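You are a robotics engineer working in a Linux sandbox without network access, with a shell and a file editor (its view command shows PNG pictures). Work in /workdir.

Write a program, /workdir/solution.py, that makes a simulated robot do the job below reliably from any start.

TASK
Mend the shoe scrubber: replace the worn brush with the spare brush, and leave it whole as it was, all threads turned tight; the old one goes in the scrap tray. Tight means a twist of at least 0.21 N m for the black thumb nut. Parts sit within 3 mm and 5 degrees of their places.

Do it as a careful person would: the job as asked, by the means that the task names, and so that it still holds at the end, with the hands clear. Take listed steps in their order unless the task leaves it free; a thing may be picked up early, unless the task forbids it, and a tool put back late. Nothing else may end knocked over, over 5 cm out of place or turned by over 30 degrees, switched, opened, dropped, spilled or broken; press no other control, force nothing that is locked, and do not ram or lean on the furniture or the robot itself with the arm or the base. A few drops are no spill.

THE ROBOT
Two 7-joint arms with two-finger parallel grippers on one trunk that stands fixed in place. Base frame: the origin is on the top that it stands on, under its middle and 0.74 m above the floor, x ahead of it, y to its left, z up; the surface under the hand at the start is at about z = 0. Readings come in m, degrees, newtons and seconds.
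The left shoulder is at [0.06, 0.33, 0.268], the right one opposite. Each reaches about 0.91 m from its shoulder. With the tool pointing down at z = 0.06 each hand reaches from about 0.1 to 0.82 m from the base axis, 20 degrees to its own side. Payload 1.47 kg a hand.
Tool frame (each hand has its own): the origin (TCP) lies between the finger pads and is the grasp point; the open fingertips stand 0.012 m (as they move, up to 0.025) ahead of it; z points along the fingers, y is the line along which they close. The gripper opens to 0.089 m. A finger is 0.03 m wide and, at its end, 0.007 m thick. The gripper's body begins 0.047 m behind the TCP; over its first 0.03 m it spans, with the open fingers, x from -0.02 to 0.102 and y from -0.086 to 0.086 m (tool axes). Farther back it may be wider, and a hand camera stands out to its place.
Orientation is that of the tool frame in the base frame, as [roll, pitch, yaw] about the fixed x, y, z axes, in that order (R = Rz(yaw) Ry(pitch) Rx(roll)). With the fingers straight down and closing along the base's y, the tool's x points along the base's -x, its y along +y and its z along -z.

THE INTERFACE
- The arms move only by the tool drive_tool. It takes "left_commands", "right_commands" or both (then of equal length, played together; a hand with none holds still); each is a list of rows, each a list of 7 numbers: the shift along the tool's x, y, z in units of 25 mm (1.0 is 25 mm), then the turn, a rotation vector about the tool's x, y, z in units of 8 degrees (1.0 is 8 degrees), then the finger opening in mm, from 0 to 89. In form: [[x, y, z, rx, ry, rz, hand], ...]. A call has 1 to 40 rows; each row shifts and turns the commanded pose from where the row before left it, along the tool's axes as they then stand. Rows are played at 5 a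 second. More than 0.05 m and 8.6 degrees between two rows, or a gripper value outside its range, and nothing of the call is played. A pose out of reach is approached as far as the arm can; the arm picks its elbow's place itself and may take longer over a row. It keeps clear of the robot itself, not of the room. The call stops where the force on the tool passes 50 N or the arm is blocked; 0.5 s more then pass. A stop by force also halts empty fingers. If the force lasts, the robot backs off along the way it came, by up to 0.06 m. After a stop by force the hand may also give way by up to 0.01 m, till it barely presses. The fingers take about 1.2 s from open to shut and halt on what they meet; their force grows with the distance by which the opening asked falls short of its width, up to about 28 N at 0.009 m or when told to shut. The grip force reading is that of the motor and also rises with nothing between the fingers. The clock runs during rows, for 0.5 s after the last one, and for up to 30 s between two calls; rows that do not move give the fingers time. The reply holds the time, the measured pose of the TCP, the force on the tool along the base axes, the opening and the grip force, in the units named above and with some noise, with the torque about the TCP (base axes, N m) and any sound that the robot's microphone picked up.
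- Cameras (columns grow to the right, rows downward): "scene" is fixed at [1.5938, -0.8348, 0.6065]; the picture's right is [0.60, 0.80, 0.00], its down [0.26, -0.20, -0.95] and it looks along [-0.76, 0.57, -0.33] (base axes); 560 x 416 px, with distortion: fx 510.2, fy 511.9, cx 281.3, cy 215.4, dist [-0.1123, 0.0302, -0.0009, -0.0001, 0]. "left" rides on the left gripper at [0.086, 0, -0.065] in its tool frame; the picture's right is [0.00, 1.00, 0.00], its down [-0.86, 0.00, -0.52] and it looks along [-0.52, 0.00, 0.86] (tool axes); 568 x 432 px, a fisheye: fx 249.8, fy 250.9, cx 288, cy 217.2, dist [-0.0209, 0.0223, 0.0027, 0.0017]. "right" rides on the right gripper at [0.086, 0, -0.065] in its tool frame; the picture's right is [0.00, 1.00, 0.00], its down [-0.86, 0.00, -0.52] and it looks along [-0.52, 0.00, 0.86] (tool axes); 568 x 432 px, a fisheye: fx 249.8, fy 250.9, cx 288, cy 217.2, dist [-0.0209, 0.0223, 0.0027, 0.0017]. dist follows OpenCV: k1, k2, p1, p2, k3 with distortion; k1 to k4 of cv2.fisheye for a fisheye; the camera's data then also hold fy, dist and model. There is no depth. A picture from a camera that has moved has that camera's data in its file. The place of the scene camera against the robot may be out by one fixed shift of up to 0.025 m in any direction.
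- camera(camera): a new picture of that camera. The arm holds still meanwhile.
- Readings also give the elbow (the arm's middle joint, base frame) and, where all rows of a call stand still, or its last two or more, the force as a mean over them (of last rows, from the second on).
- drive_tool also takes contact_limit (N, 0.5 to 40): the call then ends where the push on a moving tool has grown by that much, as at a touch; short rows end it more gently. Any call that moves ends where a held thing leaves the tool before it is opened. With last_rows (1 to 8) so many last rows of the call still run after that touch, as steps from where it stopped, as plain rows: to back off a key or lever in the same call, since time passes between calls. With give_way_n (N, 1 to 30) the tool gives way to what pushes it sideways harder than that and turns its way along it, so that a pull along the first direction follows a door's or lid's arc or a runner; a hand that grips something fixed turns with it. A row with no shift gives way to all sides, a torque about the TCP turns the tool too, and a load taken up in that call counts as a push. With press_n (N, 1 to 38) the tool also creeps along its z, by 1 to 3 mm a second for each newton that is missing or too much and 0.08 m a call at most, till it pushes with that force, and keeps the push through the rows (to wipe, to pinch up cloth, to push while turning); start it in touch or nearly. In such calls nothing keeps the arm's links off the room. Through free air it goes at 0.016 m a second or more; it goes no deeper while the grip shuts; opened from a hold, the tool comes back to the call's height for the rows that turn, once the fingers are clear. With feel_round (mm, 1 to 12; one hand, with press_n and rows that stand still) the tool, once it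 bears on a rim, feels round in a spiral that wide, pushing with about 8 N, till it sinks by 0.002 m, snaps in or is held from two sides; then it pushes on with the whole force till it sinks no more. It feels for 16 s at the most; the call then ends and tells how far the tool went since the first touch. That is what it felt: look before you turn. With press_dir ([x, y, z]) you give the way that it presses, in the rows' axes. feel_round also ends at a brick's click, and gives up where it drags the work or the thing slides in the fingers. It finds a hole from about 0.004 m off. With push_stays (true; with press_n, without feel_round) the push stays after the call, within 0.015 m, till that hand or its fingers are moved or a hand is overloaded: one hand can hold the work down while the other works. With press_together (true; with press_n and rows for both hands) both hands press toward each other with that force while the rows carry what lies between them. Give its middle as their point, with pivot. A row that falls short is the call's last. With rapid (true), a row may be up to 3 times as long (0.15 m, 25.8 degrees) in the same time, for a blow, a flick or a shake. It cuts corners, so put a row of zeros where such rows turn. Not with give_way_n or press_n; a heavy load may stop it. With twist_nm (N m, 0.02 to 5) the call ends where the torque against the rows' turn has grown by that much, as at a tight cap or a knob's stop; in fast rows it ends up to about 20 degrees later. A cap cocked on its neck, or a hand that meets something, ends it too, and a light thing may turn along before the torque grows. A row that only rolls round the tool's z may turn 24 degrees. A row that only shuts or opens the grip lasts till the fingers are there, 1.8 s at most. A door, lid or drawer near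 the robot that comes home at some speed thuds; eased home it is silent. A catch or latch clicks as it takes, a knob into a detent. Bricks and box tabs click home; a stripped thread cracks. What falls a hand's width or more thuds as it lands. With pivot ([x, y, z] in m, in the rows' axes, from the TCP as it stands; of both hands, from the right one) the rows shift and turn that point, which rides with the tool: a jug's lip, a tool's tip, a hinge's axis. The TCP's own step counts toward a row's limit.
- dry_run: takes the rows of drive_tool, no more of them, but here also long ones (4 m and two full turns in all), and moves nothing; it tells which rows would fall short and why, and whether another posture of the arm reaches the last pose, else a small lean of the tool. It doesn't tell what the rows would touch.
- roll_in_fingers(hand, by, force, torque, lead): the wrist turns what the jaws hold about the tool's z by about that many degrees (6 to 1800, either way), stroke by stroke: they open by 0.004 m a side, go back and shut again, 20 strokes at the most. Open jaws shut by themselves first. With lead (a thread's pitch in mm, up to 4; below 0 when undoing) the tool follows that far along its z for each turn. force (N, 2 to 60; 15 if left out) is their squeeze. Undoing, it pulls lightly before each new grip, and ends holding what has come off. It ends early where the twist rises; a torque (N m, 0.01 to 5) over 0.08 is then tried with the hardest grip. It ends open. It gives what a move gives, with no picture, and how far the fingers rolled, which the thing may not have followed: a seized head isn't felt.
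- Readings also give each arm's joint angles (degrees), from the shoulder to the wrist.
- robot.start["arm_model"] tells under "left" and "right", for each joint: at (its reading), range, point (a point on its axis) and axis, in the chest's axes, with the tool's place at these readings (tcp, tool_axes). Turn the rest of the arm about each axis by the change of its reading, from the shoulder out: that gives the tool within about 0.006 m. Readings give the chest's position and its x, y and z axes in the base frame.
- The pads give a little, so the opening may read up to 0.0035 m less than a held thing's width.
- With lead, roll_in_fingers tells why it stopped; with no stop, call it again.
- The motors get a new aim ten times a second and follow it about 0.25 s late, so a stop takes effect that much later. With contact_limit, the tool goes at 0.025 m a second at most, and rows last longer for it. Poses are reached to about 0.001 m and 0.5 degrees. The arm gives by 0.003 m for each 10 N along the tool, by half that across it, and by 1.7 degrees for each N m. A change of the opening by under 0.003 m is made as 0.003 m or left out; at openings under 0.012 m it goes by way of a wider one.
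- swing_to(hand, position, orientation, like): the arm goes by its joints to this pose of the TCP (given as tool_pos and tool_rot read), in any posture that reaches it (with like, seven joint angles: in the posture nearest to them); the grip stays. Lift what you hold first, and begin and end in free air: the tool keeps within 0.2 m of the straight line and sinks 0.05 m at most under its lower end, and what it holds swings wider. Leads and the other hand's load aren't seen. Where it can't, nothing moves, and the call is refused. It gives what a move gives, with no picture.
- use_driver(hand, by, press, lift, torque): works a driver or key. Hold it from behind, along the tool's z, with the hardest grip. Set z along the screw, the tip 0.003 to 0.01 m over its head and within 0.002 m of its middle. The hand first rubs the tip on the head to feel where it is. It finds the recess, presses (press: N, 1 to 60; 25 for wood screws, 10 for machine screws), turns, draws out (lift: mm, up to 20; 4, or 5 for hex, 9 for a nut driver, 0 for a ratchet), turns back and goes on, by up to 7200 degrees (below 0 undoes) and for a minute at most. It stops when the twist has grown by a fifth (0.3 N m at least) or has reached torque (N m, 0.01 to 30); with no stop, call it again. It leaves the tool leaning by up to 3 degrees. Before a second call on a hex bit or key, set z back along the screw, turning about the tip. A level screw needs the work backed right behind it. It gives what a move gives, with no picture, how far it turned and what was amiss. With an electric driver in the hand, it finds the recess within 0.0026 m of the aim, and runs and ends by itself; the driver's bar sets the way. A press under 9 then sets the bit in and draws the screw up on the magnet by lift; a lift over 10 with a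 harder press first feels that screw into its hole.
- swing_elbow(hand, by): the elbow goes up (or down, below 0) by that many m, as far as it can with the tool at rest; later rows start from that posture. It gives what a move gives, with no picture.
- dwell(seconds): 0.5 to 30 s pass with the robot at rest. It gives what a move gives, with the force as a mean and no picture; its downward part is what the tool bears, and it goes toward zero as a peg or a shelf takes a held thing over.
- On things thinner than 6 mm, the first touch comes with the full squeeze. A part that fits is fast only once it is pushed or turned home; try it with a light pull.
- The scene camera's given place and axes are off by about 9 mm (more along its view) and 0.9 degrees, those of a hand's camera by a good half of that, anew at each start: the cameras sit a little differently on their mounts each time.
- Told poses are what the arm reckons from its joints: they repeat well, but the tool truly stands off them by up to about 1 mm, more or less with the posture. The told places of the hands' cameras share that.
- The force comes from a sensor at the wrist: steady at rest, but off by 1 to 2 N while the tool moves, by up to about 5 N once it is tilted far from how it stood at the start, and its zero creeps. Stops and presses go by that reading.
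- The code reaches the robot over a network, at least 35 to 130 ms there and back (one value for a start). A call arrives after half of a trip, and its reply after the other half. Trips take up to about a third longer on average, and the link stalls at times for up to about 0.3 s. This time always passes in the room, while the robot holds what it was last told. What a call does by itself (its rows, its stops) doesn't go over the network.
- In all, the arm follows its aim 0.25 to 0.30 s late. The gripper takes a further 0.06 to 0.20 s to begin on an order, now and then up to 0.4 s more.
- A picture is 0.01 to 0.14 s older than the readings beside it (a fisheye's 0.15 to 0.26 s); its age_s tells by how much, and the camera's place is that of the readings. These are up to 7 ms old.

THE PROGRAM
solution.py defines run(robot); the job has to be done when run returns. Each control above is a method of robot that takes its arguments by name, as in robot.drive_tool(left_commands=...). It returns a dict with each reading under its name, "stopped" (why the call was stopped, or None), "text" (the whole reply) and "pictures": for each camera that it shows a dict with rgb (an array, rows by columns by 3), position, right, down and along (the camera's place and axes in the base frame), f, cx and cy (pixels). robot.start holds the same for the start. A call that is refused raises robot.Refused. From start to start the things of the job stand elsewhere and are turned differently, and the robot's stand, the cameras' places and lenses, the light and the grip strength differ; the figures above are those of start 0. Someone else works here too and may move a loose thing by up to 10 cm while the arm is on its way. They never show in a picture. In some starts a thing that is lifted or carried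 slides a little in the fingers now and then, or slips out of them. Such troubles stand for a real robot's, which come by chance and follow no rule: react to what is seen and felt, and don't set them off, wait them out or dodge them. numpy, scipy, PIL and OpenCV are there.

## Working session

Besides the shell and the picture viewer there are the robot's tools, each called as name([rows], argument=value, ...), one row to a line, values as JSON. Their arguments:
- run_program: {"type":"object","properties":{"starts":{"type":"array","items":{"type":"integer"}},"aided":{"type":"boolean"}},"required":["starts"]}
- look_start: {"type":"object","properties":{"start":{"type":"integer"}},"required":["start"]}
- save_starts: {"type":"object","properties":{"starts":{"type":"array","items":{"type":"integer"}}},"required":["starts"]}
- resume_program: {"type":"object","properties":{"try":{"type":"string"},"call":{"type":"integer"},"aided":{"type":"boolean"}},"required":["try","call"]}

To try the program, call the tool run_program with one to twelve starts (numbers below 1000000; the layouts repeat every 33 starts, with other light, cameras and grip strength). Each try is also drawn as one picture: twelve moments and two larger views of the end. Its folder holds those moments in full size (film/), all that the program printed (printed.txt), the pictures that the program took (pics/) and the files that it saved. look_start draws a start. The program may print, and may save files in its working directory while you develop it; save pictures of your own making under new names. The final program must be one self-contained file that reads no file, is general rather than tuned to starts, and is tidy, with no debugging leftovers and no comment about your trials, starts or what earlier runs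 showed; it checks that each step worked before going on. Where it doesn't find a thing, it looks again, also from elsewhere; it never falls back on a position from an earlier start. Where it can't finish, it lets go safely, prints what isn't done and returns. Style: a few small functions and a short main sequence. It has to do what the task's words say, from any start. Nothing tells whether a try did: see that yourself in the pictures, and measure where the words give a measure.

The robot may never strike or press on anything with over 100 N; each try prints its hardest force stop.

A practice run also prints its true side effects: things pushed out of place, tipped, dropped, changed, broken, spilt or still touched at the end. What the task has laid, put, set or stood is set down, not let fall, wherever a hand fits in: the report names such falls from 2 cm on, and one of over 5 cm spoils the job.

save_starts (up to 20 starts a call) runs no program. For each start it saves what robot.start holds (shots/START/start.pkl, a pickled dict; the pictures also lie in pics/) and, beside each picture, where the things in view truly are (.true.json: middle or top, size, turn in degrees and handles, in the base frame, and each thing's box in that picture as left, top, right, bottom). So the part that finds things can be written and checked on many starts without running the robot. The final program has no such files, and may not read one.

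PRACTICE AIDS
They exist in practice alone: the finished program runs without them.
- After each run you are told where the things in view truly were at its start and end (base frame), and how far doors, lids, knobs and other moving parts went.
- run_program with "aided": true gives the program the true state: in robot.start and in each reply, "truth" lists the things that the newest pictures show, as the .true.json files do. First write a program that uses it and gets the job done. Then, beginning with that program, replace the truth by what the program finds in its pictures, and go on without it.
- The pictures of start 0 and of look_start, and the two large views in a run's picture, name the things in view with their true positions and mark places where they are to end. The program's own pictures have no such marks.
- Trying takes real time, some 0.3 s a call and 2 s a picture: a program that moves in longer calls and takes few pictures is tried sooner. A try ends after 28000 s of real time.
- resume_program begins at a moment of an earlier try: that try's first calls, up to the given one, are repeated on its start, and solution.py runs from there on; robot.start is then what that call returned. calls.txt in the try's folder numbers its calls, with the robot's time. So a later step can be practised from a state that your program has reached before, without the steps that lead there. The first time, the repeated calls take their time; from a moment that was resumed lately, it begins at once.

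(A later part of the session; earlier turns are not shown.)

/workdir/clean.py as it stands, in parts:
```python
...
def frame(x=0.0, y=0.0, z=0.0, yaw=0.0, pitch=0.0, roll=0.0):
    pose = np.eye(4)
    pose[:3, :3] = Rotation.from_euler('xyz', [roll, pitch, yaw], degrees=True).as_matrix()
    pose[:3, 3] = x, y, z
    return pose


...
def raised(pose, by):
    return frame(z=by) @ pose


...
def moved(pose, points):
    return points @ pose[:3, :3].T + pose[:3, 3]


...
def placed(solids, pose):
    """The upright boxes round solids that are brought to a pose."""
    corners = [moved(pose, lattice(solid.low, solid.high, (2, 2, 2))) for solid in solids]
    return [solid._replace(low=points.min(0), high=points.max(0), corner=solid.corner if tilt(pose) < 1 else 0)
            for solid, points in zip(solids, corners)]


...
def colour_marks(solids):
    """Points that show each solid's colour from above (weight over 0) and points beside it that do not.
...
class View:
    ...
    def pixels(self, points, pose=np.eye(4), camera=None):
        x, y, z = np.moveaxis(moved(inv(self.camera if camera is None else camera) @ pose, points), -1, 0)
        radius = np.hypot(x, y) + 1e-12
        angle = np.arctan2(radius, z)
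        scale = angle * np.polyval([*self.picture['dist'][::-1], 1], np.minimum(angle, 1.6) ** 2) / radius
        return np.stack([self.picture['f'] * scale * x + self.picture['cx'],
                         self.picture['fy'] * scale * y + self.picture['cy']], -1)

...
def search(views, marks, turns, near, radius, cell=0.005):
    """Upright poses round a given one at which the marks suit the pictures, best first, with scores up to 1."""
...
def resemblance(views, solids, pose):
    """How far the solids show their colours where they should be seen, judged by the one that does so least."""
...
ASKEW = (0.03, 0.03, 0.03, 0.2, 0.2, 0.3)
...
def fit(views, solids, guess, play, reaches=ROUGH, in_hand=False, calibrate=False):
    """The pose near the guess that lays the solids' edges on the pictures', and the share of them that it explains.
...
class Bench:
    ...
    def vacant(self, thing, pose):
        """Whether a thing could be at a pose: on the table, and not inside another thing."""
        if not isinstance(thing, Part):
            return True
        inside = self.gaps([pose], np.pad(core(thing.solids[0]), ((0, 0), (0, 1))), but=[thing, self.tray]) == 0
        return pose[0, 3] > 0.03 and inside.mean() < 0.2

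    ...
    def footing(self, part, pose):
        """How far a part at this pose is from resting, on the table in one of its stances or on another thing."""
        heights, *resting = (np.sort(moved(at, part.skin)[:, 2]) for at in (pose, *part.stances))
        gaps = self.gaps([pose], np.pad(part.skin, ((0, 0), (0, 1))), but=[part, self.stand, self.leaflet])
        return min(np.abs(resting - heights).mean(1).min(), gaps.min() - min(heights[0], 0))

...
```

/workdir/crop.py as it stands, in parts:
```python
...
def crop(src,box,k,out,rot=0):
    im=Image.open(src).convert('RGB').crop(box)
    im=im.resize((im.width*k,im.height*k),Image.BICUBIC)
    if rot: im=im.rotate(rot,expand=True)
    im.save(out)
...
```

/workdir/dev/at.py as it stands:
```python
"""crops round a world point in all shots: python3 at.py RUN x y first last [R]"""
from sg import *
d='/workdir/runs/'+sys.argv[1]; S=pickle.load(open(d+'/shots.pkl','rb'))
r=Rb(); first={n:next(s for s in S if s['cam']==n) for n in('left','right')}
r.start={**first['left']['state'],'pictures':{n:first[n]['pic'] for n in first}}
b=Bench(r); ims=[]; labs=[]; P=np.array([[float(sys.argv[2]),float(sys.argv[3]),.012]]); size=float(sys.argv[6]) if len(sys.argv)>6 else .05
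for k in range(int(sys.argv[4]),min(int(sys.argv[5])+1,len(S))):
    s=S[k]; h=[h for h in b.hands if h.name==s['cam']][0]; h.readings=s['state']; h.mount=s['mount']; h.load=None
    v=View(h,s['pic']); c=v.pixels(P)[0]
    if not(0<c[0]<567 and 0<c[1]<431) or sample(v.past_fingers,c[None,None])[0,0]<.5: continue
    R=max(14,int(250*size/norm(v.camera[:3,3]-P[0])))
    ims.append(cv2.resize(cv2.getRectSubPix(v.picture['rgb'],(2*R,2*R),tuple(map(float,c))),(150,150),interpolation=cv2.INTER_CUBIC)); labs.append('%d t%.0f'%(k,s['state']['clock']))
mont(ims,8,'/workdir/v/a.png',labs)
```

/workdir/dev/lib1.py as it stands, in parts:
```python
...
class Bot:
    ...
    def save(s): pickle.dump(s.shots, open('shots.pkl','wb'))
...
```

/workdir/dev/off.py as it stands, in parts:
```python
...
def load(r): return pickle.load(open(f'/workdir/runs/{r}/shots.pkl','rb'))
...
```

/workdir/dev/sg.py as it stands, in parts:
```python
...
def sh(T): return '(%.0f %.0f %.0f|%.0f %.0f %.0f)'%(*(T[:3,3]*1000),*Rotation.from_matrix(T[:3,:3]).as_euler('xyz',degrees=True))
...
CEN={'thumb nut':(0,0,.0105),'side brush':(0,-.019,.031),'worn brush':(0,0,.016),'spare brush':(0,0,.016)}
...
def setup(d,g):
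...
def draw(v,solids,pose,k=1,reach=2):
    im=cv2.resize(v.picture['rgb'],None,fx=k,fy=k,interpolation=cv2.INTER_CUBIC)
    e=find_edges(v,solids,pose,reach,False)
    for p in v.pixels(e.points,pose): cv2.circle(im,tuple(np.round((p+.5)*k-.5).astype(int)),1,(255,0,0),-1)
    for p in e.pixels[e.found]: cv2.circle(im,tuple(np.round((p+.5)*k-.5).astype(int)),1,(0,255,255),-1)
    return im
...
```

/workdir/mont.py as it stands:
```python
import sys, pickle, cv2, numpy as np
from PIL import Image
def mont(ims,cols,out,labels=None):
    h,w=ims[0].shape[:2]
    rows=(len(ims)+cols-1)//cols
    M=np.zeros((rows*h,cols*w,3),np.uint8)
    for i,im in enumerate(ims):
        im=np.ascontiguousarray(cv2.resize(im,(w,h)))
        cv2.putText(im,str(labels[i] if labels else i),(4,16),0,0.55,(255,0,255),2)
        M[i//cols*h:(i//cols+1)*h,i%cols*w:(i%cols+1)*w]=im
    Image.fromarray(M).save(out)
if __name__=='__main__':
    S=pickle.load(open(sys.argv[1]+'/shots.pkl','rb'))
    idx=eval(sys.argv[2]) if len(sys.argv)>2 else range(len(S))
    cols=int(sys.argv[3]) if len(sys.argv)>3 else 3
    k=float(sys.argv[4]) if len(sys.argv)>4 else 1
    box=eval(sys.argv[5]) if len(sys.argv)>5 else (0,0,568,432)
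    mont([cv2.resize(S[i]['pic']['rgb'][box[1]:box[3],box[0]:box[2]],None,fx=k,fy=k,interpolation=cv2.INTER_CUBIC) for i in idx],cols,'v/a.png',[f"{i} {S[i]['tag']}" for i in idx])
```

run_program(starts=[206,229,231,300,303,307,311,314,318,321], aided=false)

```text
start 206: the program ran to its end; ended at 995 s after 506 calls; force stops 0; side effects: none; picture: runs/026_start206/film.png
truly, at the start (base frame, m): shoe scrubber base middle [0.539, -0.131, 0.048], turned 40.0 degrees; spare brush middle [0.248, 0.088, 0.025], turned 60.0 degrees; yellow sole brush middle [0.586, -0.188, 0.023], turned 40.0 degrees; yellow sole brush middle [0.491, -0.074, 0.023], turned 40.0 degrees; green side brush middle [0.471, -0.188, 0.052], turned -140.0 degrees; green side brush middle [0.607, -0.074, 0.052], turned 40.0 degrees; black thumb nut middle [0.456, -0.2, 0.093], turned 40.0 degrees; black thumb nut middle [0.621, -0.062, 0.094], turned 40.0 degrees; worn brush middle [0.539, -0.131, 0.023], turned 40.0 degrees; scrap top [0.878, 0.045, 0.004], turned 12.0 degrees; shoe scrubber leaflet middle [0.557, 0.258, 0.133], turned -1.0 degrees; brush rest middle [0.22, 0.055, 0.008], turned -17.0 degrees
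truly, at the end (base frame, m): shoe scrubber base middle [0.538, -0.131, 0.048], turned 40.0 degrees; spare brush middle [0.539, -0.131, 0.023], turned -140.0 degrees; yellow sole brush middle [0.586, -0.188, 0.023], turned 40.0 degrees; yellow sole brush middle [0.491, -0.074, 0.023], turned 40.0 degrees; green side brush middle [0.471, -0.188, 0.052], turned -140.0 degrees; green side brush middle [0.607, -0.074, 0.052], turned 40.0 degrees; black thumb nut middle [0.455, -0.2, 0.093], turned 106.0 degrees; black thumb nut middle [0.621, -0.062, 0.093], turned 106.0 degrees; worn brush middle [0.864, 0.026, 0.02], turned 12.0 degrees; scrap top [0.877, 0.046, 0.004], turned 12.0 degrees
Trying again: the side brush slipped out of the fingers.
Trying again: the side brush slipped out of the fingers.
Trying again: the side brush has been moved.
The scrubber is mended.

start 229: the program ran to its end; ended at 893 s after 384 calls; force stops 0; side effects: none; picture: runs/026_start229/film.png
truly, at the start (base frame, m): shoe scrubber base middle [0.206, 0.1, 0.048], turned -90.0 degrees; spare brush middle [0.422, 0.35, 0.021], turned -82.0 degrees; yellow sole brush middle [0.132, 0.1, 0.023], turned -90.0 degrees; yellow sole brush middle [0.28, 0.1, 0.023], turned -90.0 degrees; green side brush middle [0.206, 0.189, 0.052], turned 90.0 degrees; green side brush middle [0.206, 0.011, 0.052], turned -90.0 degrees; black thumb nut middle [0.206, 0.208, 0.093], turned -90.0 degrees; black thumb nut middle [0.206, -0.008, 0.094], turned -90.0 degrees; worn brush middle [0.206, 0.1, 0.023], turned -90.0 degrees; scrap top [0.479, -0.327, 0.004], turned -68.0 degrees; brush rest middle [0.367, 0.362, 0.008], turned -87.0 degrees; shoe scrubber leaflet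 middle [0.621, 0.04, 0.133], turned -88.0 degrees; scrap tray middle [0.479, -0.327, 0.018], turned -68.0 degrees
truly, at the end (base frame, m): shoe scrubber base middle [0.206, 0.1, 0.048], turned -90.0 degrees; spare brush middle [0.245, 0.102, 0.025], turned 90.0 degrees; yellow sole brush middle [0.132, 0.1, 0.023], turned -90.0 degrees; yellow sole brush middle [0.279, 0.101, 0.023], turned -90.0 degrees; green side brush middle [0.538, 0.41, 0.031], turned -180.0 degrees; green side brush middle [0.423, 0.053, 0.031], turned -135.0 degrees; black thumb nut middle [0.38, 0.18, 0.011], turned 7.0 degrees; black thumb nut middle [0.379, -0.049, 0.011], turned -40.0 degrees; worn brush middle [0.481, -0.33, 0.02], turned 112.0 degrees; scrap top [0.479, -0.327, 0.004], turned -68.0 degrees
Trying again: the spare brush slipped out of the fingers.
Trying again: the fingers did not get round the spare brush.
Trying again: the fingers did not get round the spare brush.
Trying again: the fingers did not get round the spare brush.
Trying again: the fingers did not get round the spare brush.
Trying again: the fingers did not get round the spare brush.
Trying again: the fingers did not get round the spare brush.
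Stopped: the fingers did not get round the spare brush. Not done: fitting the spare brush, putting back a side brush, putting back a side brush, putting back a thumb nut, putting back a thumb nut.

start 231: the program ran to its end; ended at 983 s after 491 calls; force stops 0; side effects: none; picture: runs/026_start231/film.png
truly, at the start (base frame, m): shoe scrubber base middle [0.596, -0.169, 0.048], turned 37.0 degrees; spare brush middle [0.242, 0.096, 0.027], turned -143.0 degrees; yellow sole brush middle [0.64, -0.228, 0.023], turned 37.0 degrees; yellow sole brush middle [0.551, -0.109, 0.023], turned 37.0 degrees; green side brush middle [0.524, -0.222, 0.052], turned -143.0 degrees; green side brush middle [0.667, -0.116, 0.052], turned 37.0 degrees; black thumb nut middle [0.509, -0.233, 0.093], turned 37.0 degrees; black thumb nut middle [0.682, -0.104, 0.094], turned 37.0 degrees; worn brush middle [0.596, -0.169, 0.023], turned 37.0 degrees; scrap top [0.85, 0.08, 0.004], turned 0.0 degrees; brush rest middle [0.204, 0.05, 0.008], turned 7.0 degrees; shoe scrubber leaflet middle [0.607, 0.258, 0.133], turned 0.0 degrees
truly, at the end (base frame, m): shoe scrubber base middle [0.595, -0.169, 0.048], turned 37.0 degrees; spare brush middle [0.595, -0.169, 0.023], turned -143.0 degrees; yellow sole brush middle [0.639, -0.228, 0.023], turned 37.0 degrees; yellow sole brush middle [0.551, -0.109, 0.023], turned 37.0 degrees; green side brush middle [0.524, -0.223, 0.052], turned -143.0 degrees; green side brush middle [0.666, -0.117, 0.052], turned 37.0 degrees; black thumb nut middle [0.508, -0.233, 0.093], turned 107.0 degrees; black thumb nut middle [0.682, -0.104, 0.093], turned 133.0 degrees; worn brush middle [0.831, 0.064, 0.02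], turned 0.0 degrees; scrap top [0.85, 0.08, 0.004], turned 0.0 degrees
Trying again: the side brush has been moved.
The scrubber is mended.

start 300: the program ran to its end; ended at 899 s after 455 calls; force stops 0; side effects: none; picture: runs/026_start300/film.png
truly, at the start (base frame, m): shoe scrubber base middle [0.288, 0.125, 0.048], turned -78.0 degrees; spare brush middle [0.388, 0.509, 0.03], turned 53.0 degrees; yellow sole brush middle [0.216, 0.11, 0.023], turned -78.0 degrees; yellow sole brush middle [0.361, 0.14, 0.023], turned -78.0 degrees; green side brush middle [0.27, 0.212, 0.052], turned 102.0 degrees; green side brush middle [0.306, 0.038, 0.052], turned -78.0 degrees; black thumb nut middle [0.266, 0.231, 0.093], turned -78.0 degrees; black thumb nut middle [0.31, 0.019, 0.094], turned -78.0 degrees; worn brush middle [0.288, 0.125, 0.023], turned -78.0 degrees; scrap top [0.397, -0.179, 0.004], turned -109.0 degrees; brush rest middle [0.408, 0.448, 0.008], turned -77.0 degrees; scrap tray middle [0.397, -0.179, 0.018], turned -109.0 degrees; shoe scrubber leaflet middle [0.626, 0.186, 0.133], turned -92.0 degrees
truly, at the end (base frame, m): shoe scrubber base middle [0.287, 0.125, 0.048], turned -79.0 degrees; spare brush middle [0.288, 0.124, 0.023], turned -79.0 degrees; yellow sole brush middle [0.215, 0.11, 0.023], turned -79.0 degrees; yellow sole brush middle [0.36, 0.139, 0.023], turned -78.0 degrees; green side brush middle [0.269, 0.212, 0.052], turned 101.0 degrees; green side brush middle [0.305, 0.038, 0.052], turned -78.0 degrees; black thumb nut middle [0.266, 0.231, 0.093], turned -18.0 degrees; black thumb nut middle [0.309, 0.019, 0.093], turned -14.0 degrees; worn brush middle [0.395, -0.184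, 0.02], turned -109.0 degrees; scrap top [0.397, -0.179, 0.004], turned -109.0 degrees
Trying again: the side brush slipped out of the fingers.
Trying again: the side brush slipped out of the fingers.
The scrubber is mended.

start 303: the program ran to its end; ended at 880 s after 428 calls; force stops 0; side effects: none; picture: runs/026_start303/film.png
truly, at the start (base frame, m): shoe scrubber base middle [0.246, 0.177, 0.048], turned -87.0 degrees; spare brush middle [0.386, 0.547, 0.03], turned -176.0 degrees; yellow sole brush middle [0.172, 0.174, 0.023], turned -87.0 degrees; yellow sole brush middle [0.32, 0.181, 0.023], turned -87.0 degrees; green side brush middle [0.241, 0.266, 0.052], turned 93.0 degrees; green side brush middle [0.25, 0.089, 0.052], turned -87.0 degrees; black thumb nut middle [0.24, 0.285, 0.093], turned -87.0 degrees; black thumb nut middle [0.251, 0.07, 0.094], turned -87.0 degrees; worn brush middle [0.246, 0.177, 0.023], turned -87.0 degrees; scrap top [0.427, -0.148, 0.004], turned -89.0 degrees; brush rest middle [0.388, 0.508, 0.008], turned -96.0 degrees; shoe scrubber leaflet middle [0.587, 0.229, 0.133], turned -93.0 degrees; scrap tray middle [0.427, -0.148, 0.018], turned -89.0 degrees
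truly, at the end (base frame, m): shoe scrubber base middle [0.245, 0.179, 0.048], turned -87.0 degrees; spare brush middle [0.246, 0.178, 0.023], turned 93.0 degrees; yellow sole brush middle [0.171, 0.175, 0.023], turned -87.0 degrees; yellow sole brush middle [0.319, 0.183, 0.023], turned -87.0 degrees; green side brush middle [0.24, 0.268, 0.052], turned 94.0 degrees; green side brush middle [0.25, 0.089, 0.052], turned -87.0 degrees; black thumb nut middle [0.239, 0.287, 0.093], turned -18.0 degrees; black thumb nut middle [0.251, 0.071, 0.093], turned -21.0 degrees; worn brush middle [0.41, -0.132, 0.02], turned -89.0 degrees; scrap top [0.427, -0.148, 0.004], turned -89.0 degrees
The scrubber is mended.

start 307: the program ran to its end; ended at 868 s after 422 calls; force stops 0; side effects: none; picture: runs/026_start307/film.png
truly, at the start (base frame, m): shoe scrubber base middle [0.219, 0.081, 0.048], turned -95.0 degrees; spare brush middle [0.345, 0.322, 0.028], turned 160.0 degrees; yellow sole brush middle [0.145, 0.087, 0.023], turned -95.0 degrees; yellow sole brush middle [0.293, 0.075, 0.023], turned -95.0 degrees; green side brush middle [0.226, 0.17, 0.052], turned 85.0 degrees; green side brush middle [0.212, -0.007, 0.052], turned -95.0 degrees; black thumb nut middle [0.228, 0.189, 0.093], turned -95.0 degrees; black thumb nut middle [0.21, -0.026, 0.093], turned -95.0 degrees; worn brush middle [0.219, 0.081, 0.023], turned -95.0 degrees; scrap top [0.33, -0.241, 0.004], turned -117.0 degrees; shoe scrubber leaflet middle [0.58, -0.018, 0.133], turned -88.0 degrees; brush rest middle [0.388, 0.385, 0.008], turned -112.0 degrees; scrap tray middle [0.33, -0.241, 0.018], turned -117.0 degrees
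truly, at the end (base frame, m): shoe scrubber base middle [0.219, 0.081, 0.048], turned -95.0 degrees; spare brush middle [0.219, 0.081, 0.023], turned 85.0 degrees; yellow sole brush middle [0.145, 0.087, 0.023], turned -95.0 degrees; yellow sole brush middle [0.293, 0.076, 0.023], turned -95.0 degrees; green side brush middle [0.226, 0.17, 0.052], turned 85.0 degrees; green side brush middle [0.213, -0.007, 0.052], turned -95.0 degrees; black thumb nut middle [0.227, 0.189, 0.093], turned -28.0 degrees; black thumb nut middle [0.21, -0.026, 0.093], turned -28.0 degrees; worn brush middle [0.347, -0.246, 0.02], turned -117.0 degrees; scrap top [0.33, -0.241, 0.004], turned -117.0 degrees
The scrubber is mended.

start 311: the program ran to its end; ended at 1005 s after 462 calls; force stops 0; side effects: none; picture: runs/026_start311/film.png
truly, at the start (base frame, m): shoe scrubber base middle [0.211, 0.03, 0.048], turned -70.0 degrees; spare brush middle [0.437, 0.387, 0.029], turned 40.0 degrees; yellow sole brush middle [0.141, 0.004, 0.023], turned -70.0 degrees; yellow sole brush middle [0.28, 0.056, 0.023], turned -70.0 degrees; green side brush middle [0.18, 0.113, 0.052], turned 110.0 degrees; green side brush middle [0.242, -0.053, 0.052], turned -70.0 degrees; black thumb nut middle [0.173, 0.131, 0.093], turned -70.0 degrees; black thumb nut middle [0.248, -0.071, 0.094], turned -70.0 degrees; worn brush middle [0.211, 0.03, 0.023], turned -70.0 degrees; scrap top [0.389, -0.307, 0.004], turned -113.0 degrees; shoe scrubber leaflet middle [0.594, 0.063, 0.133], turned -95.0 degrees; brush rest middle [0.404, 0.322, 0.008], turned -86.0 degrees; scrap tray middle [0.389, -0.307, 0.018], turned -113.0 degrees
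truly, at the end (base frame, m): shoe scrubber base middle [0.211, 0.03, 0.048], turned -70.0 degrees; spare brush middle [0.211, 0.03, 0.023], turned -69.0 degrees; yellow sole brush middle [0.141, 0.004, 0.023], turned -70.0 degrees; yellow sole brush middle [0.28, 0.056, 0.023], turned -70.0 degrees; green side brush middle [0.18, 0.113, 0.052], turned 110.0 degrees; green side brush middle [0.242, -0.053, 0.052], turned -69.0 degrees; black thumb nut middle [0.173, 0.131, 0.093], turned 22.0 degrees; black thumb nut middle [0.248, -0.071, 0.093], turned -4.0 degrees; worn brush middle [0.405, -0.313, 0.02], turned -113.0 degrees; scrap top [0.389, -0.307, 0.004], turned -113.0 degrees
The scrubber is mended.

start 314: the program ran to its end; ended at 888 s after 426 calls; force stops 0; side effects: none; picture: runs/026_start314/film.png
truly, at the start (base frame, m): shoe scrubber base middle [0.23, 0.011, 0.048], turned -125.0 degrees; spare brush middle [0.401, 0.385, 0.027], turned -117.0 degrees; yellow sole brush middle [0.169, 0.054, 0.023], turned -125.0 degrees; yellow sole brush middle [0.29, -0.031, 0.023], turned -125.0 degrees; green side brush middle [0.281, 0.084, 0.052], turned 55.0 degrees; green side brush middle [0.179, -0.062, 0.052], turned -125.0 degrees; black thumb nut middle [0.292, 0.099, 0.093], turned -125.0 degrees; black thumb nut middle [0.168, -0.077, 0.094], turned -125.0 degrees; worn brush middle [0.23, 0.011, 0.023], turned -125.0 degrees; scrap top [0.366, -0.328, 0.004], turned -83.0 degrees; scrap tray middle [0.366, -0.328, 0.018], turned -83.0 degrees; shoe scrubber leaflet middle [0.618, 0.006, 0.133], turned -92.0 degrees; brush rest middle [0.388, 0.301, 0.008], turned -100.0 degrees
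truly, at the end (base frame, m): shoe scrubber base middle [0.229, 0.011, 0.048], turned -125.0 degrees; spare brush middle [0.229, 0.011, 0.023], turned 56.0 degrees; yellow sole brush middle [0.168, 0.053, 0.023], turned -125.0 degrees; yellow sole brush middle [0.29, -0.031, 0.023], turned -125.0 degrees; green side brush middle [0.281, 0.085, 0.052], turned 56.0 degrees; green side brush middle [0.179, -0.063, 0.052], turned -124.0 degrees; black thumb nut middle [0.291, 0.1, 0.093], turned -58.0 degrees; black thumb nut middle [0.168, -0.078, 0.093], turned -53.0 degrees; worn brush middle [0.383, -0.329, 0.02], turned 97.0 degrees; scrap top [0.366, -0.328, 0.004], turned -83.0 degrees
The scrubber is mended.

start 318: the program ran to its end; ended at 924 s after 459 calls; force stops 0; side effects: none; picture: runs/026_start318/film.png
truly, at the start (base frame, m): shoe scrubber base middle [0.304, 0.106, 0.048], turned -63.0 degrees; spare brush middle [0.44, 0.421, 0.025], turned 166.0 degrees; yellow sole brush middle [0.238, 0.072, 0.023], turned -63.0 degrees; yellow sole brush middle [0.37, 0.14, 0.023], turned -63.0 degrees; green side brush middle [0.263, 0.185, 0.052], turned 117.0 degrees; green side brush middle [0.345, 0.027, 0.052], turned -63.0 degrees; black thumb nut middle [0.255, 0.202, 0.093], turned -63.0 degrees; black thumb nut middle [0.353, 0.01, 0.094], turned -63.0 degrees; worn brush middle [0.304, 0.106, 0.023], turned -63.0 degrees; scrap top [0.42, -0.229, 0.004], turned -94.0 degrees; scrap tray middle [0.42, -0.229, 0.018], turned -94.0 degrees; shoe scrubber leaflet middle [0.617, 0.074, 0.133], turned -92.0 degrees; brush rest middle [0.411, 0.43, 0.008], turned -120.0 degrees
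truly, at the end (base frame, m): shoe scrubber base middle [0.304, 0.106, 0.048], turned -63.0 degrees; spare brush middle [0.304, 0.107, 0.023], turned 117.0 degrees; yellow sole brush middle [0.238, 0.072, 0.023], turned -63.0 degrees; yellow sole brush middle [0.369, 0.14, 0.023], turned -63.0 degrees; green side brush middle [0.263, 0.186, 0.052], turned 118.0 degrees; green side brush middle [0.345, 0.028, 0.052], turned -63.0 degrees; black thumb nut middle [0.254, 0.202, 0.093], turned 10.0 degrees; black thumb nut middle [0.353, 0.011, 0.093], turned 5.0 degrees; worn brush middle [0.42, -0.226, 0.02], turned -94.0 degrees; scrap top [0.42, -0.229, 0.004], turned -94.0 degrees
Trying again: the side brush slipped out of the fingers.
The scrubber is mended.

start 321: the program ran to its end; ended at 839 s after 434 calls; force stops 0; side effects: none; picture: runs/026_start321/film.png
truly, at the start (base frame, m): shoe scrubber base middle [0.221, 0.13, 0.048], turned -93.0 degrees; spare brush middle [0.399, 0.467, 0.028], turned -50.0 degrees; yellow sole brush middle [0.148, 0.134, 0.023], turned -93.0 degrees; yellow sole brush middle [0.295, 0.125, 0.023], turned -93.0 degrees; green side brush middle [0.227, 0.218, 0.052], turned 87.0 degrees; green side brush middle [0.216, 0.041, 0.052], turned -93.0 degrees; black thumb nut middle [0.228, 0.237, 0.093], turned -93.0 degrees; black thumb nut middle [0.215, 0.022, 0.093], turned -93.0 degrees; worn brush middle [0.221, 0.13, 0.023], turned -93.0 degrees; scrap top [0.376, -0.253, 0.004], turned -93.0 degrees; shoe scrubber leaflet middle [0.616, 0.144, 0.133], turned -87.0 degrees; brush rest middle [0.384, 0.385, 0.008], turned -87.0 degrees; scrap tray middle [0.376, -0.253, 0.018],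 turned -93.0 degrees
truly, at the end (base frame, m): shoe scrubber base middle [0.22, 0.13, 0.048], turned -94.0 degrees; spare brush middle [0.221, 0.129, 0.023], turned -93.0 degrees; yellow sole brush middle [0.147, 0.135, 0.023], turned -94.0 degrees; yellow sole brush middle [0.294, 0.125, 0.023], turned -94.0 degrees; green side brush middle [0.227, 0.218, 0.052], turned 86.0 degrees; green side brush middle [0.216, 0.041, 0.052], turned -94.0 degrees; black thumb nut middle [0.227, 0.238, 0.093], turned -29.0 degrees; black thumb nut middle [0.214, 0.022, 0.093], turned -31.0 degrees; worn brush middle [0.394, -0.237, 0.02], turned -93.0 degrees; scrap top [0.376, -0.253, 0.004], turned -93.0 degrees
Trying again: the side brush has been moved.
The scrubber is mended.
```

```bash
cd /workdir; for f in runs/02[56]_start*/log.txt; do grep -n "slipped out" $f | while IFS=: read n rest; do echo "== $f $n"; sed -n "$((n-6)),$((n-1))p" $f | grep "  #" | grep -v look | tail -3 | sed -E 's/ q \[[^]]*\]//; s/ Tz [-0-9.]*//; s/\] \[[^]]*\] F/] F/; s/the commanded pose.*//' | cut -c1-170; done; done; grep -n -v "^  #" runs/026_start229/log.txt | awk '/slipped out/{f=1} f' | grep -v "fit\|held\|>>" | cut -c1-150 | head -14
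```

```text
== runs/025_start217/log.txt 337
  #242 t511 l grip<take<bring n1 [346.7, 498.6, 54.8] F [-0.1, 0.4, 1.2] w 0.0612 
  #243 t513 l creep<take<bring n6 [346.8, 498.7, 74.1] F [0.3, -0.2, -2.5] w 0.0612 
  #244 t514 l rise<take<bring n6 [346.1, 497.5, 168.4] F [0.2, -0.2, 0.3] w 0.0452 stopped in row 5 (left hand): the held thing left the tool; 
== runs/025_start229/log.txt 399
  #278 t571 l creep<take<bring n5 [590.2, 468.3, 75.5] F [-1.0, 0.3, 2.1] w 0.0607 
  #279 t573 l rise<take<bring n6 [589.9, 468.0, 189.1] F [-0.4, 0.5, -2.6] w 0.0607 
  #280 t576 l cruise<fly<bring n15 [358.5, 296.6, 188.2] F [-0.2, 0.7, -0.1] w 0.0444 stopped in row 9 (left hand): the held thing left the tool; 
== runs/026_start206/log.txt 187
  #147 t308 r creep<take<take_off n11 [602.2, -75.4, 74.8] F [-0.5, 0.4, -0.2] w 0.08 
  #148 t309 r grip<take<take_off n1 [602.8, -74.8, 75.7] F [1.9, 1.6, -0.5] w 0.0608 
  #149 t312 r creep<take<take_off n16 [602.1, -75.6, 138.9] F [-0.3, 0.1, -0.4] w 0.0451 stopped in row 13 (right hand): the held thing left the tool; 
== runs/026_start206/log.txt 239
  #181 t367 r creep<take<take_off n11 [470.8, -186.0, 74.7] F [0.1, 0.1, 0.4] w 0.0795 
  #182 t369 r grip<take<take_off n1 [470.9, -186.0, 74.8] F [-0.6, -0.1, 0.4] w 0.0608 
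  #183 t372 r creep<take<take_off n16 [470.8, -186.6, 150.8] F [0.2, 0.3, -0.1] w 0.0445 stopped in row 16 (right hand): the held thing left the tool; 
== runs/026_start229/log.txt 306
  #224 t492 l cruise<fly<bring n2 [207.1, 115.3, 189.1] F [-0.1, 0.5, -0.9] w 0.0361 
  #226 t494 l creep<line_up<put_on n26 [206.5, 114.7, 162.9] F [-0.2, 0.4, -0.1] w 0.0196 heard: thud | stopped in row 6 (left hand): the held thing left the tool; 
== runs/026_start300/log.txt 184
  #144 t290 l creep<take<take_off n10 [306.1, 40.2, 76.0] F [-0.2, -0.2, -0.4] w 0.08 
  #145 t291 l grip<take<take_off n1 [306.1, 40.4, 76.0] F [-0.5, 0.2, -0.1] w 0.0612 
  #146 t295 l creep<take<take_off n17 [306.1, 39.8, 145.3] F [0.0, 0.0, -0.8] w 0.0452 stopped in row 15 (left hand): the held thing left the tool; 
== runs/026_start300/log.txt 208
  #162 t326 r grip<take<take_off n1 [306.7, 39.4, 74.7] F [-0.5, 2.4, 0.7] w 0.0612 
  #163 t327 r creep<take<take_off n5 [306.8, 39.5, 94.3] F [-0.1, 1.0, -2.8] w 0.0612 
  #164 t329 r rise<take<take_off n5 [307.0, 39.2, 190.5] F [0.1, 0.2, -0.2] w 0.0449 stopped in row 5 (right hand): the held thing left the tool; 
== runs/026_start318/log.txt 375
  #266 t556 l grip<take<bring n1 [326.3, 544.6, 53.6] F [-0.4, 0.6, 0.7] w 0.0608 
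  #267 t557 l creep<take<bring n5 [325.7, 544.3, 74.1] F [0.2, 0.6, -2.7] w 0.0608 
  #268 t559 l rise<take<bring n6 [326.1, 544.7, 189.5] F [-0.4, 0.1, 0.2] w 0.0448 stopped in row 6 (left hand): the held thing left the tool; 
306:!! put_on Mishap('the spare brush slipped out of the fingers')
316:   sight spare brush False (206.2 102.1 0.0|0.0 0.0 0.0) []
323:   sight spare brush False (206.2 102.1 0.0|0.0 0.0 0.0) []
330:   sight spare brush False (206.2 102.1 0.0|0.0 0.0 0.0) []
338:   sight spare brush False (206.2 102.1 0.0|0.0 0.0 0.0) []
346:   sight spare brush True (233.1 101.7 27.3|-90.8 -0.9 -89.8) []
353:   sight spare brush True (230.8 101.5 26.7|96.4 0.3 90.0) []
359:   grasp spare brush left (-0.0 23.0 15.0|-90.0 0.0 180.0) tipped (0.0 0.0 0.0|35.0 0.0 0.0)
365:!! take Mishap('the fingers did not get round the spare brush')
375:   sight spare brush True (230.5 101.6 25.3|-96.2 -0.4 -90.0) []
381:   grasp spare brush left (-0.0 -23.0 15.0|90.0 0.0 -180.0) tipped (0.0 0.0 0.0|-35.0 0.0 0.0)
387:!! take Mishap('the fingers did not get round the spare brush')
397:   sight spare brush True (230.7 101.7 25.4|96.0 0.2 90.2) []
405:   grasp spare brush right (0.0 23.0 15.0|90.0 -0.0 -0.0) tipped (0.0 0.0 0.0|35.0 0.0 0.0)
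```

```bash
cd /workdir/dev; python3 at.py 026_start229 .245 .102 38 46 .13; python3 -c "
from PIL import Image; im=Image.open('/workdir/v/a.png'); im.crop((0,0,600,150)).resize((1200,300),Image.BICUBIC).save('/workdir/v/a.png')"
```

```text
(no output)
```

```bash
cd /workdir; grep -c "" /dev/null; for r in runs/0{09,1[0-58],25,26}_start*; do [ -f $r/printed.txt ] && grep -h "slipped" $r/printed.txt | sed "s|^|$(basename $r) |"; done | awk '{print $1,$5,$6}' | tr '\n' ';'; echo; ls -d runs/0{09,1[0-58],25,26}_start* | wc -l; echo slides; for r in runs/0{15,18,25,26}_start*; do awk -v r=$(basename $r) '/>> take \[/{p=$3 $4} /   grasp /{g=1} /   held/{ if(g){g=0; z=$4+0; n=(p~/side/)?54:(p~/thumb/)?28:27; if (z-n>2.2) printf "%s %s %.1f; ", r,p,z-n } }' $r/log.txt; done | tr -d "[]'"
```

```text
0
014_start5 worn brush;015_start105 thumb nut;018_start108 side brush;025_start217 side brush;025_start229 side brush;026_start206 side brush;026_start206 side brush;026_start229 spare brush;026_start300 side brush;026_start300 side brush;026_start318 side brush;
59
slides
018_start105 wornbrush 3.7; 018_start105 sidebrush 2.3; 018_start108 sidebrush 6.1; 018_start108 sparebrush 4.3; 018_start108 sidebrush 6.0; 018_start33 wornbrush 30.2; 018_start41 wornbrush 30.1; 018_start5 sidebrush 3.6; 025_start198 wornbrush 32.0; 025_start206 wornbrush 33.0; 025_start206 sidebrush 5.4; 025_start217 sidebrush 2.9; 025_start229 sidebrush 5.0; 026_start206 sidebrush 6.1; 026_start206 wornbrush 7.1; 026_start206 wornbrush 30.9; 026_start231 sidebrush 3.2; 026_start231 wornbrush 30.7; 026_start300 sidebrush 3.4; 026_start300 sidebrush 7.3; 026_start314 sidebrush 5.3; 
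```

```bash
cd /workdir; grep -n "look" runs/026_start229/log.txt | awk -F: '$1>300 && $1<366' | cut -c1-60 | tr '\n' ';'; python3 mont.py runs/026_start229 "[38,39,40,53,54,56]" 3 0.75; sed -n 360,364p runs/026_start229/log.txt | sed -E 's/ q \[[^]]*\]//; s/ Tz [-0-9.]*//' | cut -c1-150
```

```text
302:  #225 t492 look 39 put_on;309:  #227 t495 l rise<fly<look_round n3 [206.4, 115.0, 190.;310:  #228 t497 l cruise<fly<look_round n5 [205.8, 101.8, 18;311:  #229 t497 look 40 look_round;312:  #230 t499 l cruise<fly<look_round n7 [206.3, 101.6, 18;313:  #231 t499 look 41 look_round;314:  #232 t501 l cruise<fly<look_round n7 [206.4, 103.0, 19;315:  #233 t501 look 42 look_round;317:  #234 t526 l cruise<fly<look_round n4 [206.1, 101.7, 36;318:  #235 t526 look 43 look_round;319:  #236 t528 l cruise<fly<look_round n7 [206.1, 102.1, 35;320:  #237 t528 look 44 look_round;321:  #238 t530 l cruise<fly<look_round n7 [206.5, 102.1, 36;322:  #239 t530 look 45 look_round;324:  #240 t554 l cruise<fly<look_round n7 [358.1, 360.2, 36;325:  #241 t554 look 46 look_round;326:  #242 t556 l cruise<fly<look_round n7 [360.4, 359.5, 35;327:  #243 t556 look 47 look_round;328:  #244 t559 l cruise<fly<look_round n7 [359.9, 360.2, 36;329:  #245 t559 look 48 look_round;332:  #247 t590 r cruise<fly<look_round n12 [360.1, -219.5, ;333:  #248 t590 look 49 look_round;334:  #249 t592 r cruise<fly<look_round n7 [360.3, -220.7, 3;335:  #250 t592 look 50 look_round;336:  #251 t594 r cruise<fly<look_round n7 [359.9, -220.0, 3;337:  #252 t594 look 51 look_round;340:  #254 t621 l cruise<fly<look_round n13 [297.4, 100.1, 3;341:  #255 t621 look 52 look_round;342:  #256 t623 l cruise<fly<look_round n7 [300.7, 100.5, 36;343:  #257 t623 look 53 look_round;344:  #258 t625 l cruise<fly<look_round n7 [300.4, 99.5, 360;345: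  #259 t625 look 54 look_round;347:  #260 t629 l cruise<fly<look_round n4 [232.7, 102.2, 20;348:  #261 t629 look 55 look_round;349:  #262 t632 l cruise<fly<look_round n7 [232.9, 101.3, 20;350:  #263 t632 look 56 look_round;351:  #264 t634 l cruise<fly<look_round n7 [232.7, 102.3, 20;352:  #265 t634 look 57 look_round;357:  #269 t659 look 58 approach;  #270 t660 l take<bring<put_on n2 [253.2, 102.1, 92.7] [173.4, -0.2, -89.5] F [-0.6, 0.6, -0.1] w 0.0484 
  #271 t662 l creep<take<bring n11 [250.4, 102.3, 65.3] [173.5, -0.1, -89.4] F [-1.3, 0.7, 1.4] w 0.0484 stopped in row 8 (left hand): the force on th
  #272 t663 l take<bring<put_on n2 [250.9, 102.3, 67.4] [173.5, -0.2, -89.4] F [-0.5, 0.7, -0.2] w 0.0484 
  #273 t664 l grip<take<bring n1 [250.8, 102.3, 67.3] [173.5, -0.2, -89.4] F [-0.5, 0.7, -0.1] w 0.0484 
  #274 t666 l take<bring<put_on n4 [255.0, 101.8, 112.0] [173.5, -0.2, -89.4] F [-0.4, 0.6, 0.0] w 0.0484 
```

View /workdir/v/a.png

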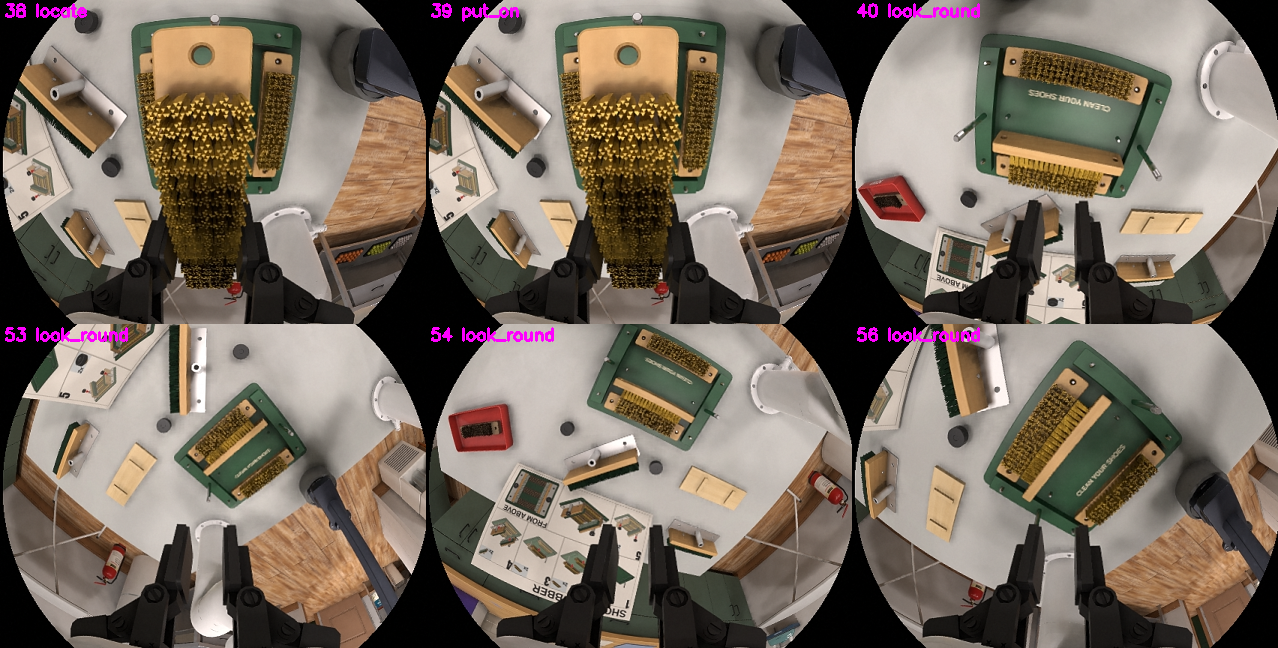

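```bash
cd /workdir/dev; cat > w4.py <<'E'
"""python3 w4.py RUN firstshot lastshot x y : best hypotheses near the true place"""
from sg import *
from hyp import parts
d='/workdir/runs/'+sys.argv[1]; G=pickle.load(open(d+'/sights.pkl','rb')); x,y=map(float,sys.argv[4:6]); ims=[]
for k,g in enumerate(G):
    if g['level'] or not int(sys.argv[2])<g['last']<=int(sys.argv[3])+1 or norm(g['place'][:2,3]-[x,y])>g['radius']: continue
    b,t,views=setup(d,g); near=frame(*g['place'][:2,3]); H=[]
    for h in np.arange(0.003,0.05,0.015):
      for si,st in enumerate(t.stances):
        st=raised(st,h); raw=search(views,colour_marks(placed(t.solids,st)),t.turns,near,g['radius']); rank=0
        for s,p in raw[:12]:
            vac=b.vacant(t,p@st); rank+=vac
            if norm(moved(p@st,np.array(CEN[t.name]))[:2]-[x,y])<.035:
                f,share=fit(views,t.solids,p@st,ASKEW); res=resemblance(views,t.solids,f); ft=b.footing(t,f)
                H.append((share+res-30*ft,'h%.0f st%d rank %d vac %d %.2f %s->%s share %.2f res %.2f foot %.1f vac %d'%(h*1000,si,rank,vac,s,sh(p@st),sh(f),share,res,1000*ft,b.vacant(t,f)),f))
    H.sort(key=lambda h:-h[0]); print(k,'last',g['last'],g['ok'])
    for h in H[:2]: print('   ',h[1])
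    if H:
        for v in views:
            c=v.pixels(np.array([[x,y,.02]]))[0]; ims.append(cv2.getRectSubPix(draw(v,t.solids,H[0][2],2),(400,400),tuple(map(float,2*c))))
if ims: mont(ims[:3],3,'/workdir/v/a.png')
E
python3 w4.py 026_start229 39 54 .245 .102
```

```text
14 last 43 False
    h33 st0 rank 1 vac 1 0.52 (271 102 33|0 0 82)->(279 101 7|-1 0 88) share 0.41 res 0.92 foot 0.0 vac 0
    h18 st1 rank 0 vac 0 0.51 (276 97 37|96 0 -90)->(279 103 46|107 1 -91) share 0.32 res 0.62 foot 0.0 vac 1
15 last 46 False
    h18 st0 rank 0 vac 0 0.55 (276 97 18|0 0 -90)->(282 101 6|3 0 -90) share 0.65 res 0.77 foot 0.0 vac 0
    h33 st0 rank 2 vac 1 0.49 (266 97 33|0 0 82)->(282 101 6|-3 -0 90) share 0.65 res 0.76 foot 0.0 vac 0
16 last 49 False
    h3 st1 rank 1 vac 1 0.34 (245 105 22|96 0 -90)->(244 101 22|102 -1 -90) share 0.42 res 0.13 foot 0.2 vac 1
18 last 55 True
    h3 st2 rank 1 vac 1 0.43 (235 100 22|-96 0 -90)->(233 102 27|-91 -1 -90) share 0.71 res 0.98 foot 0.0 vac 1
    h48 st1 rank 3 vac 1 0.31 (290 120 67|96 0 -90)->(287 101 37|126 3 -89) share 0.48 res 0.84 foot 0.0 vac 0
```

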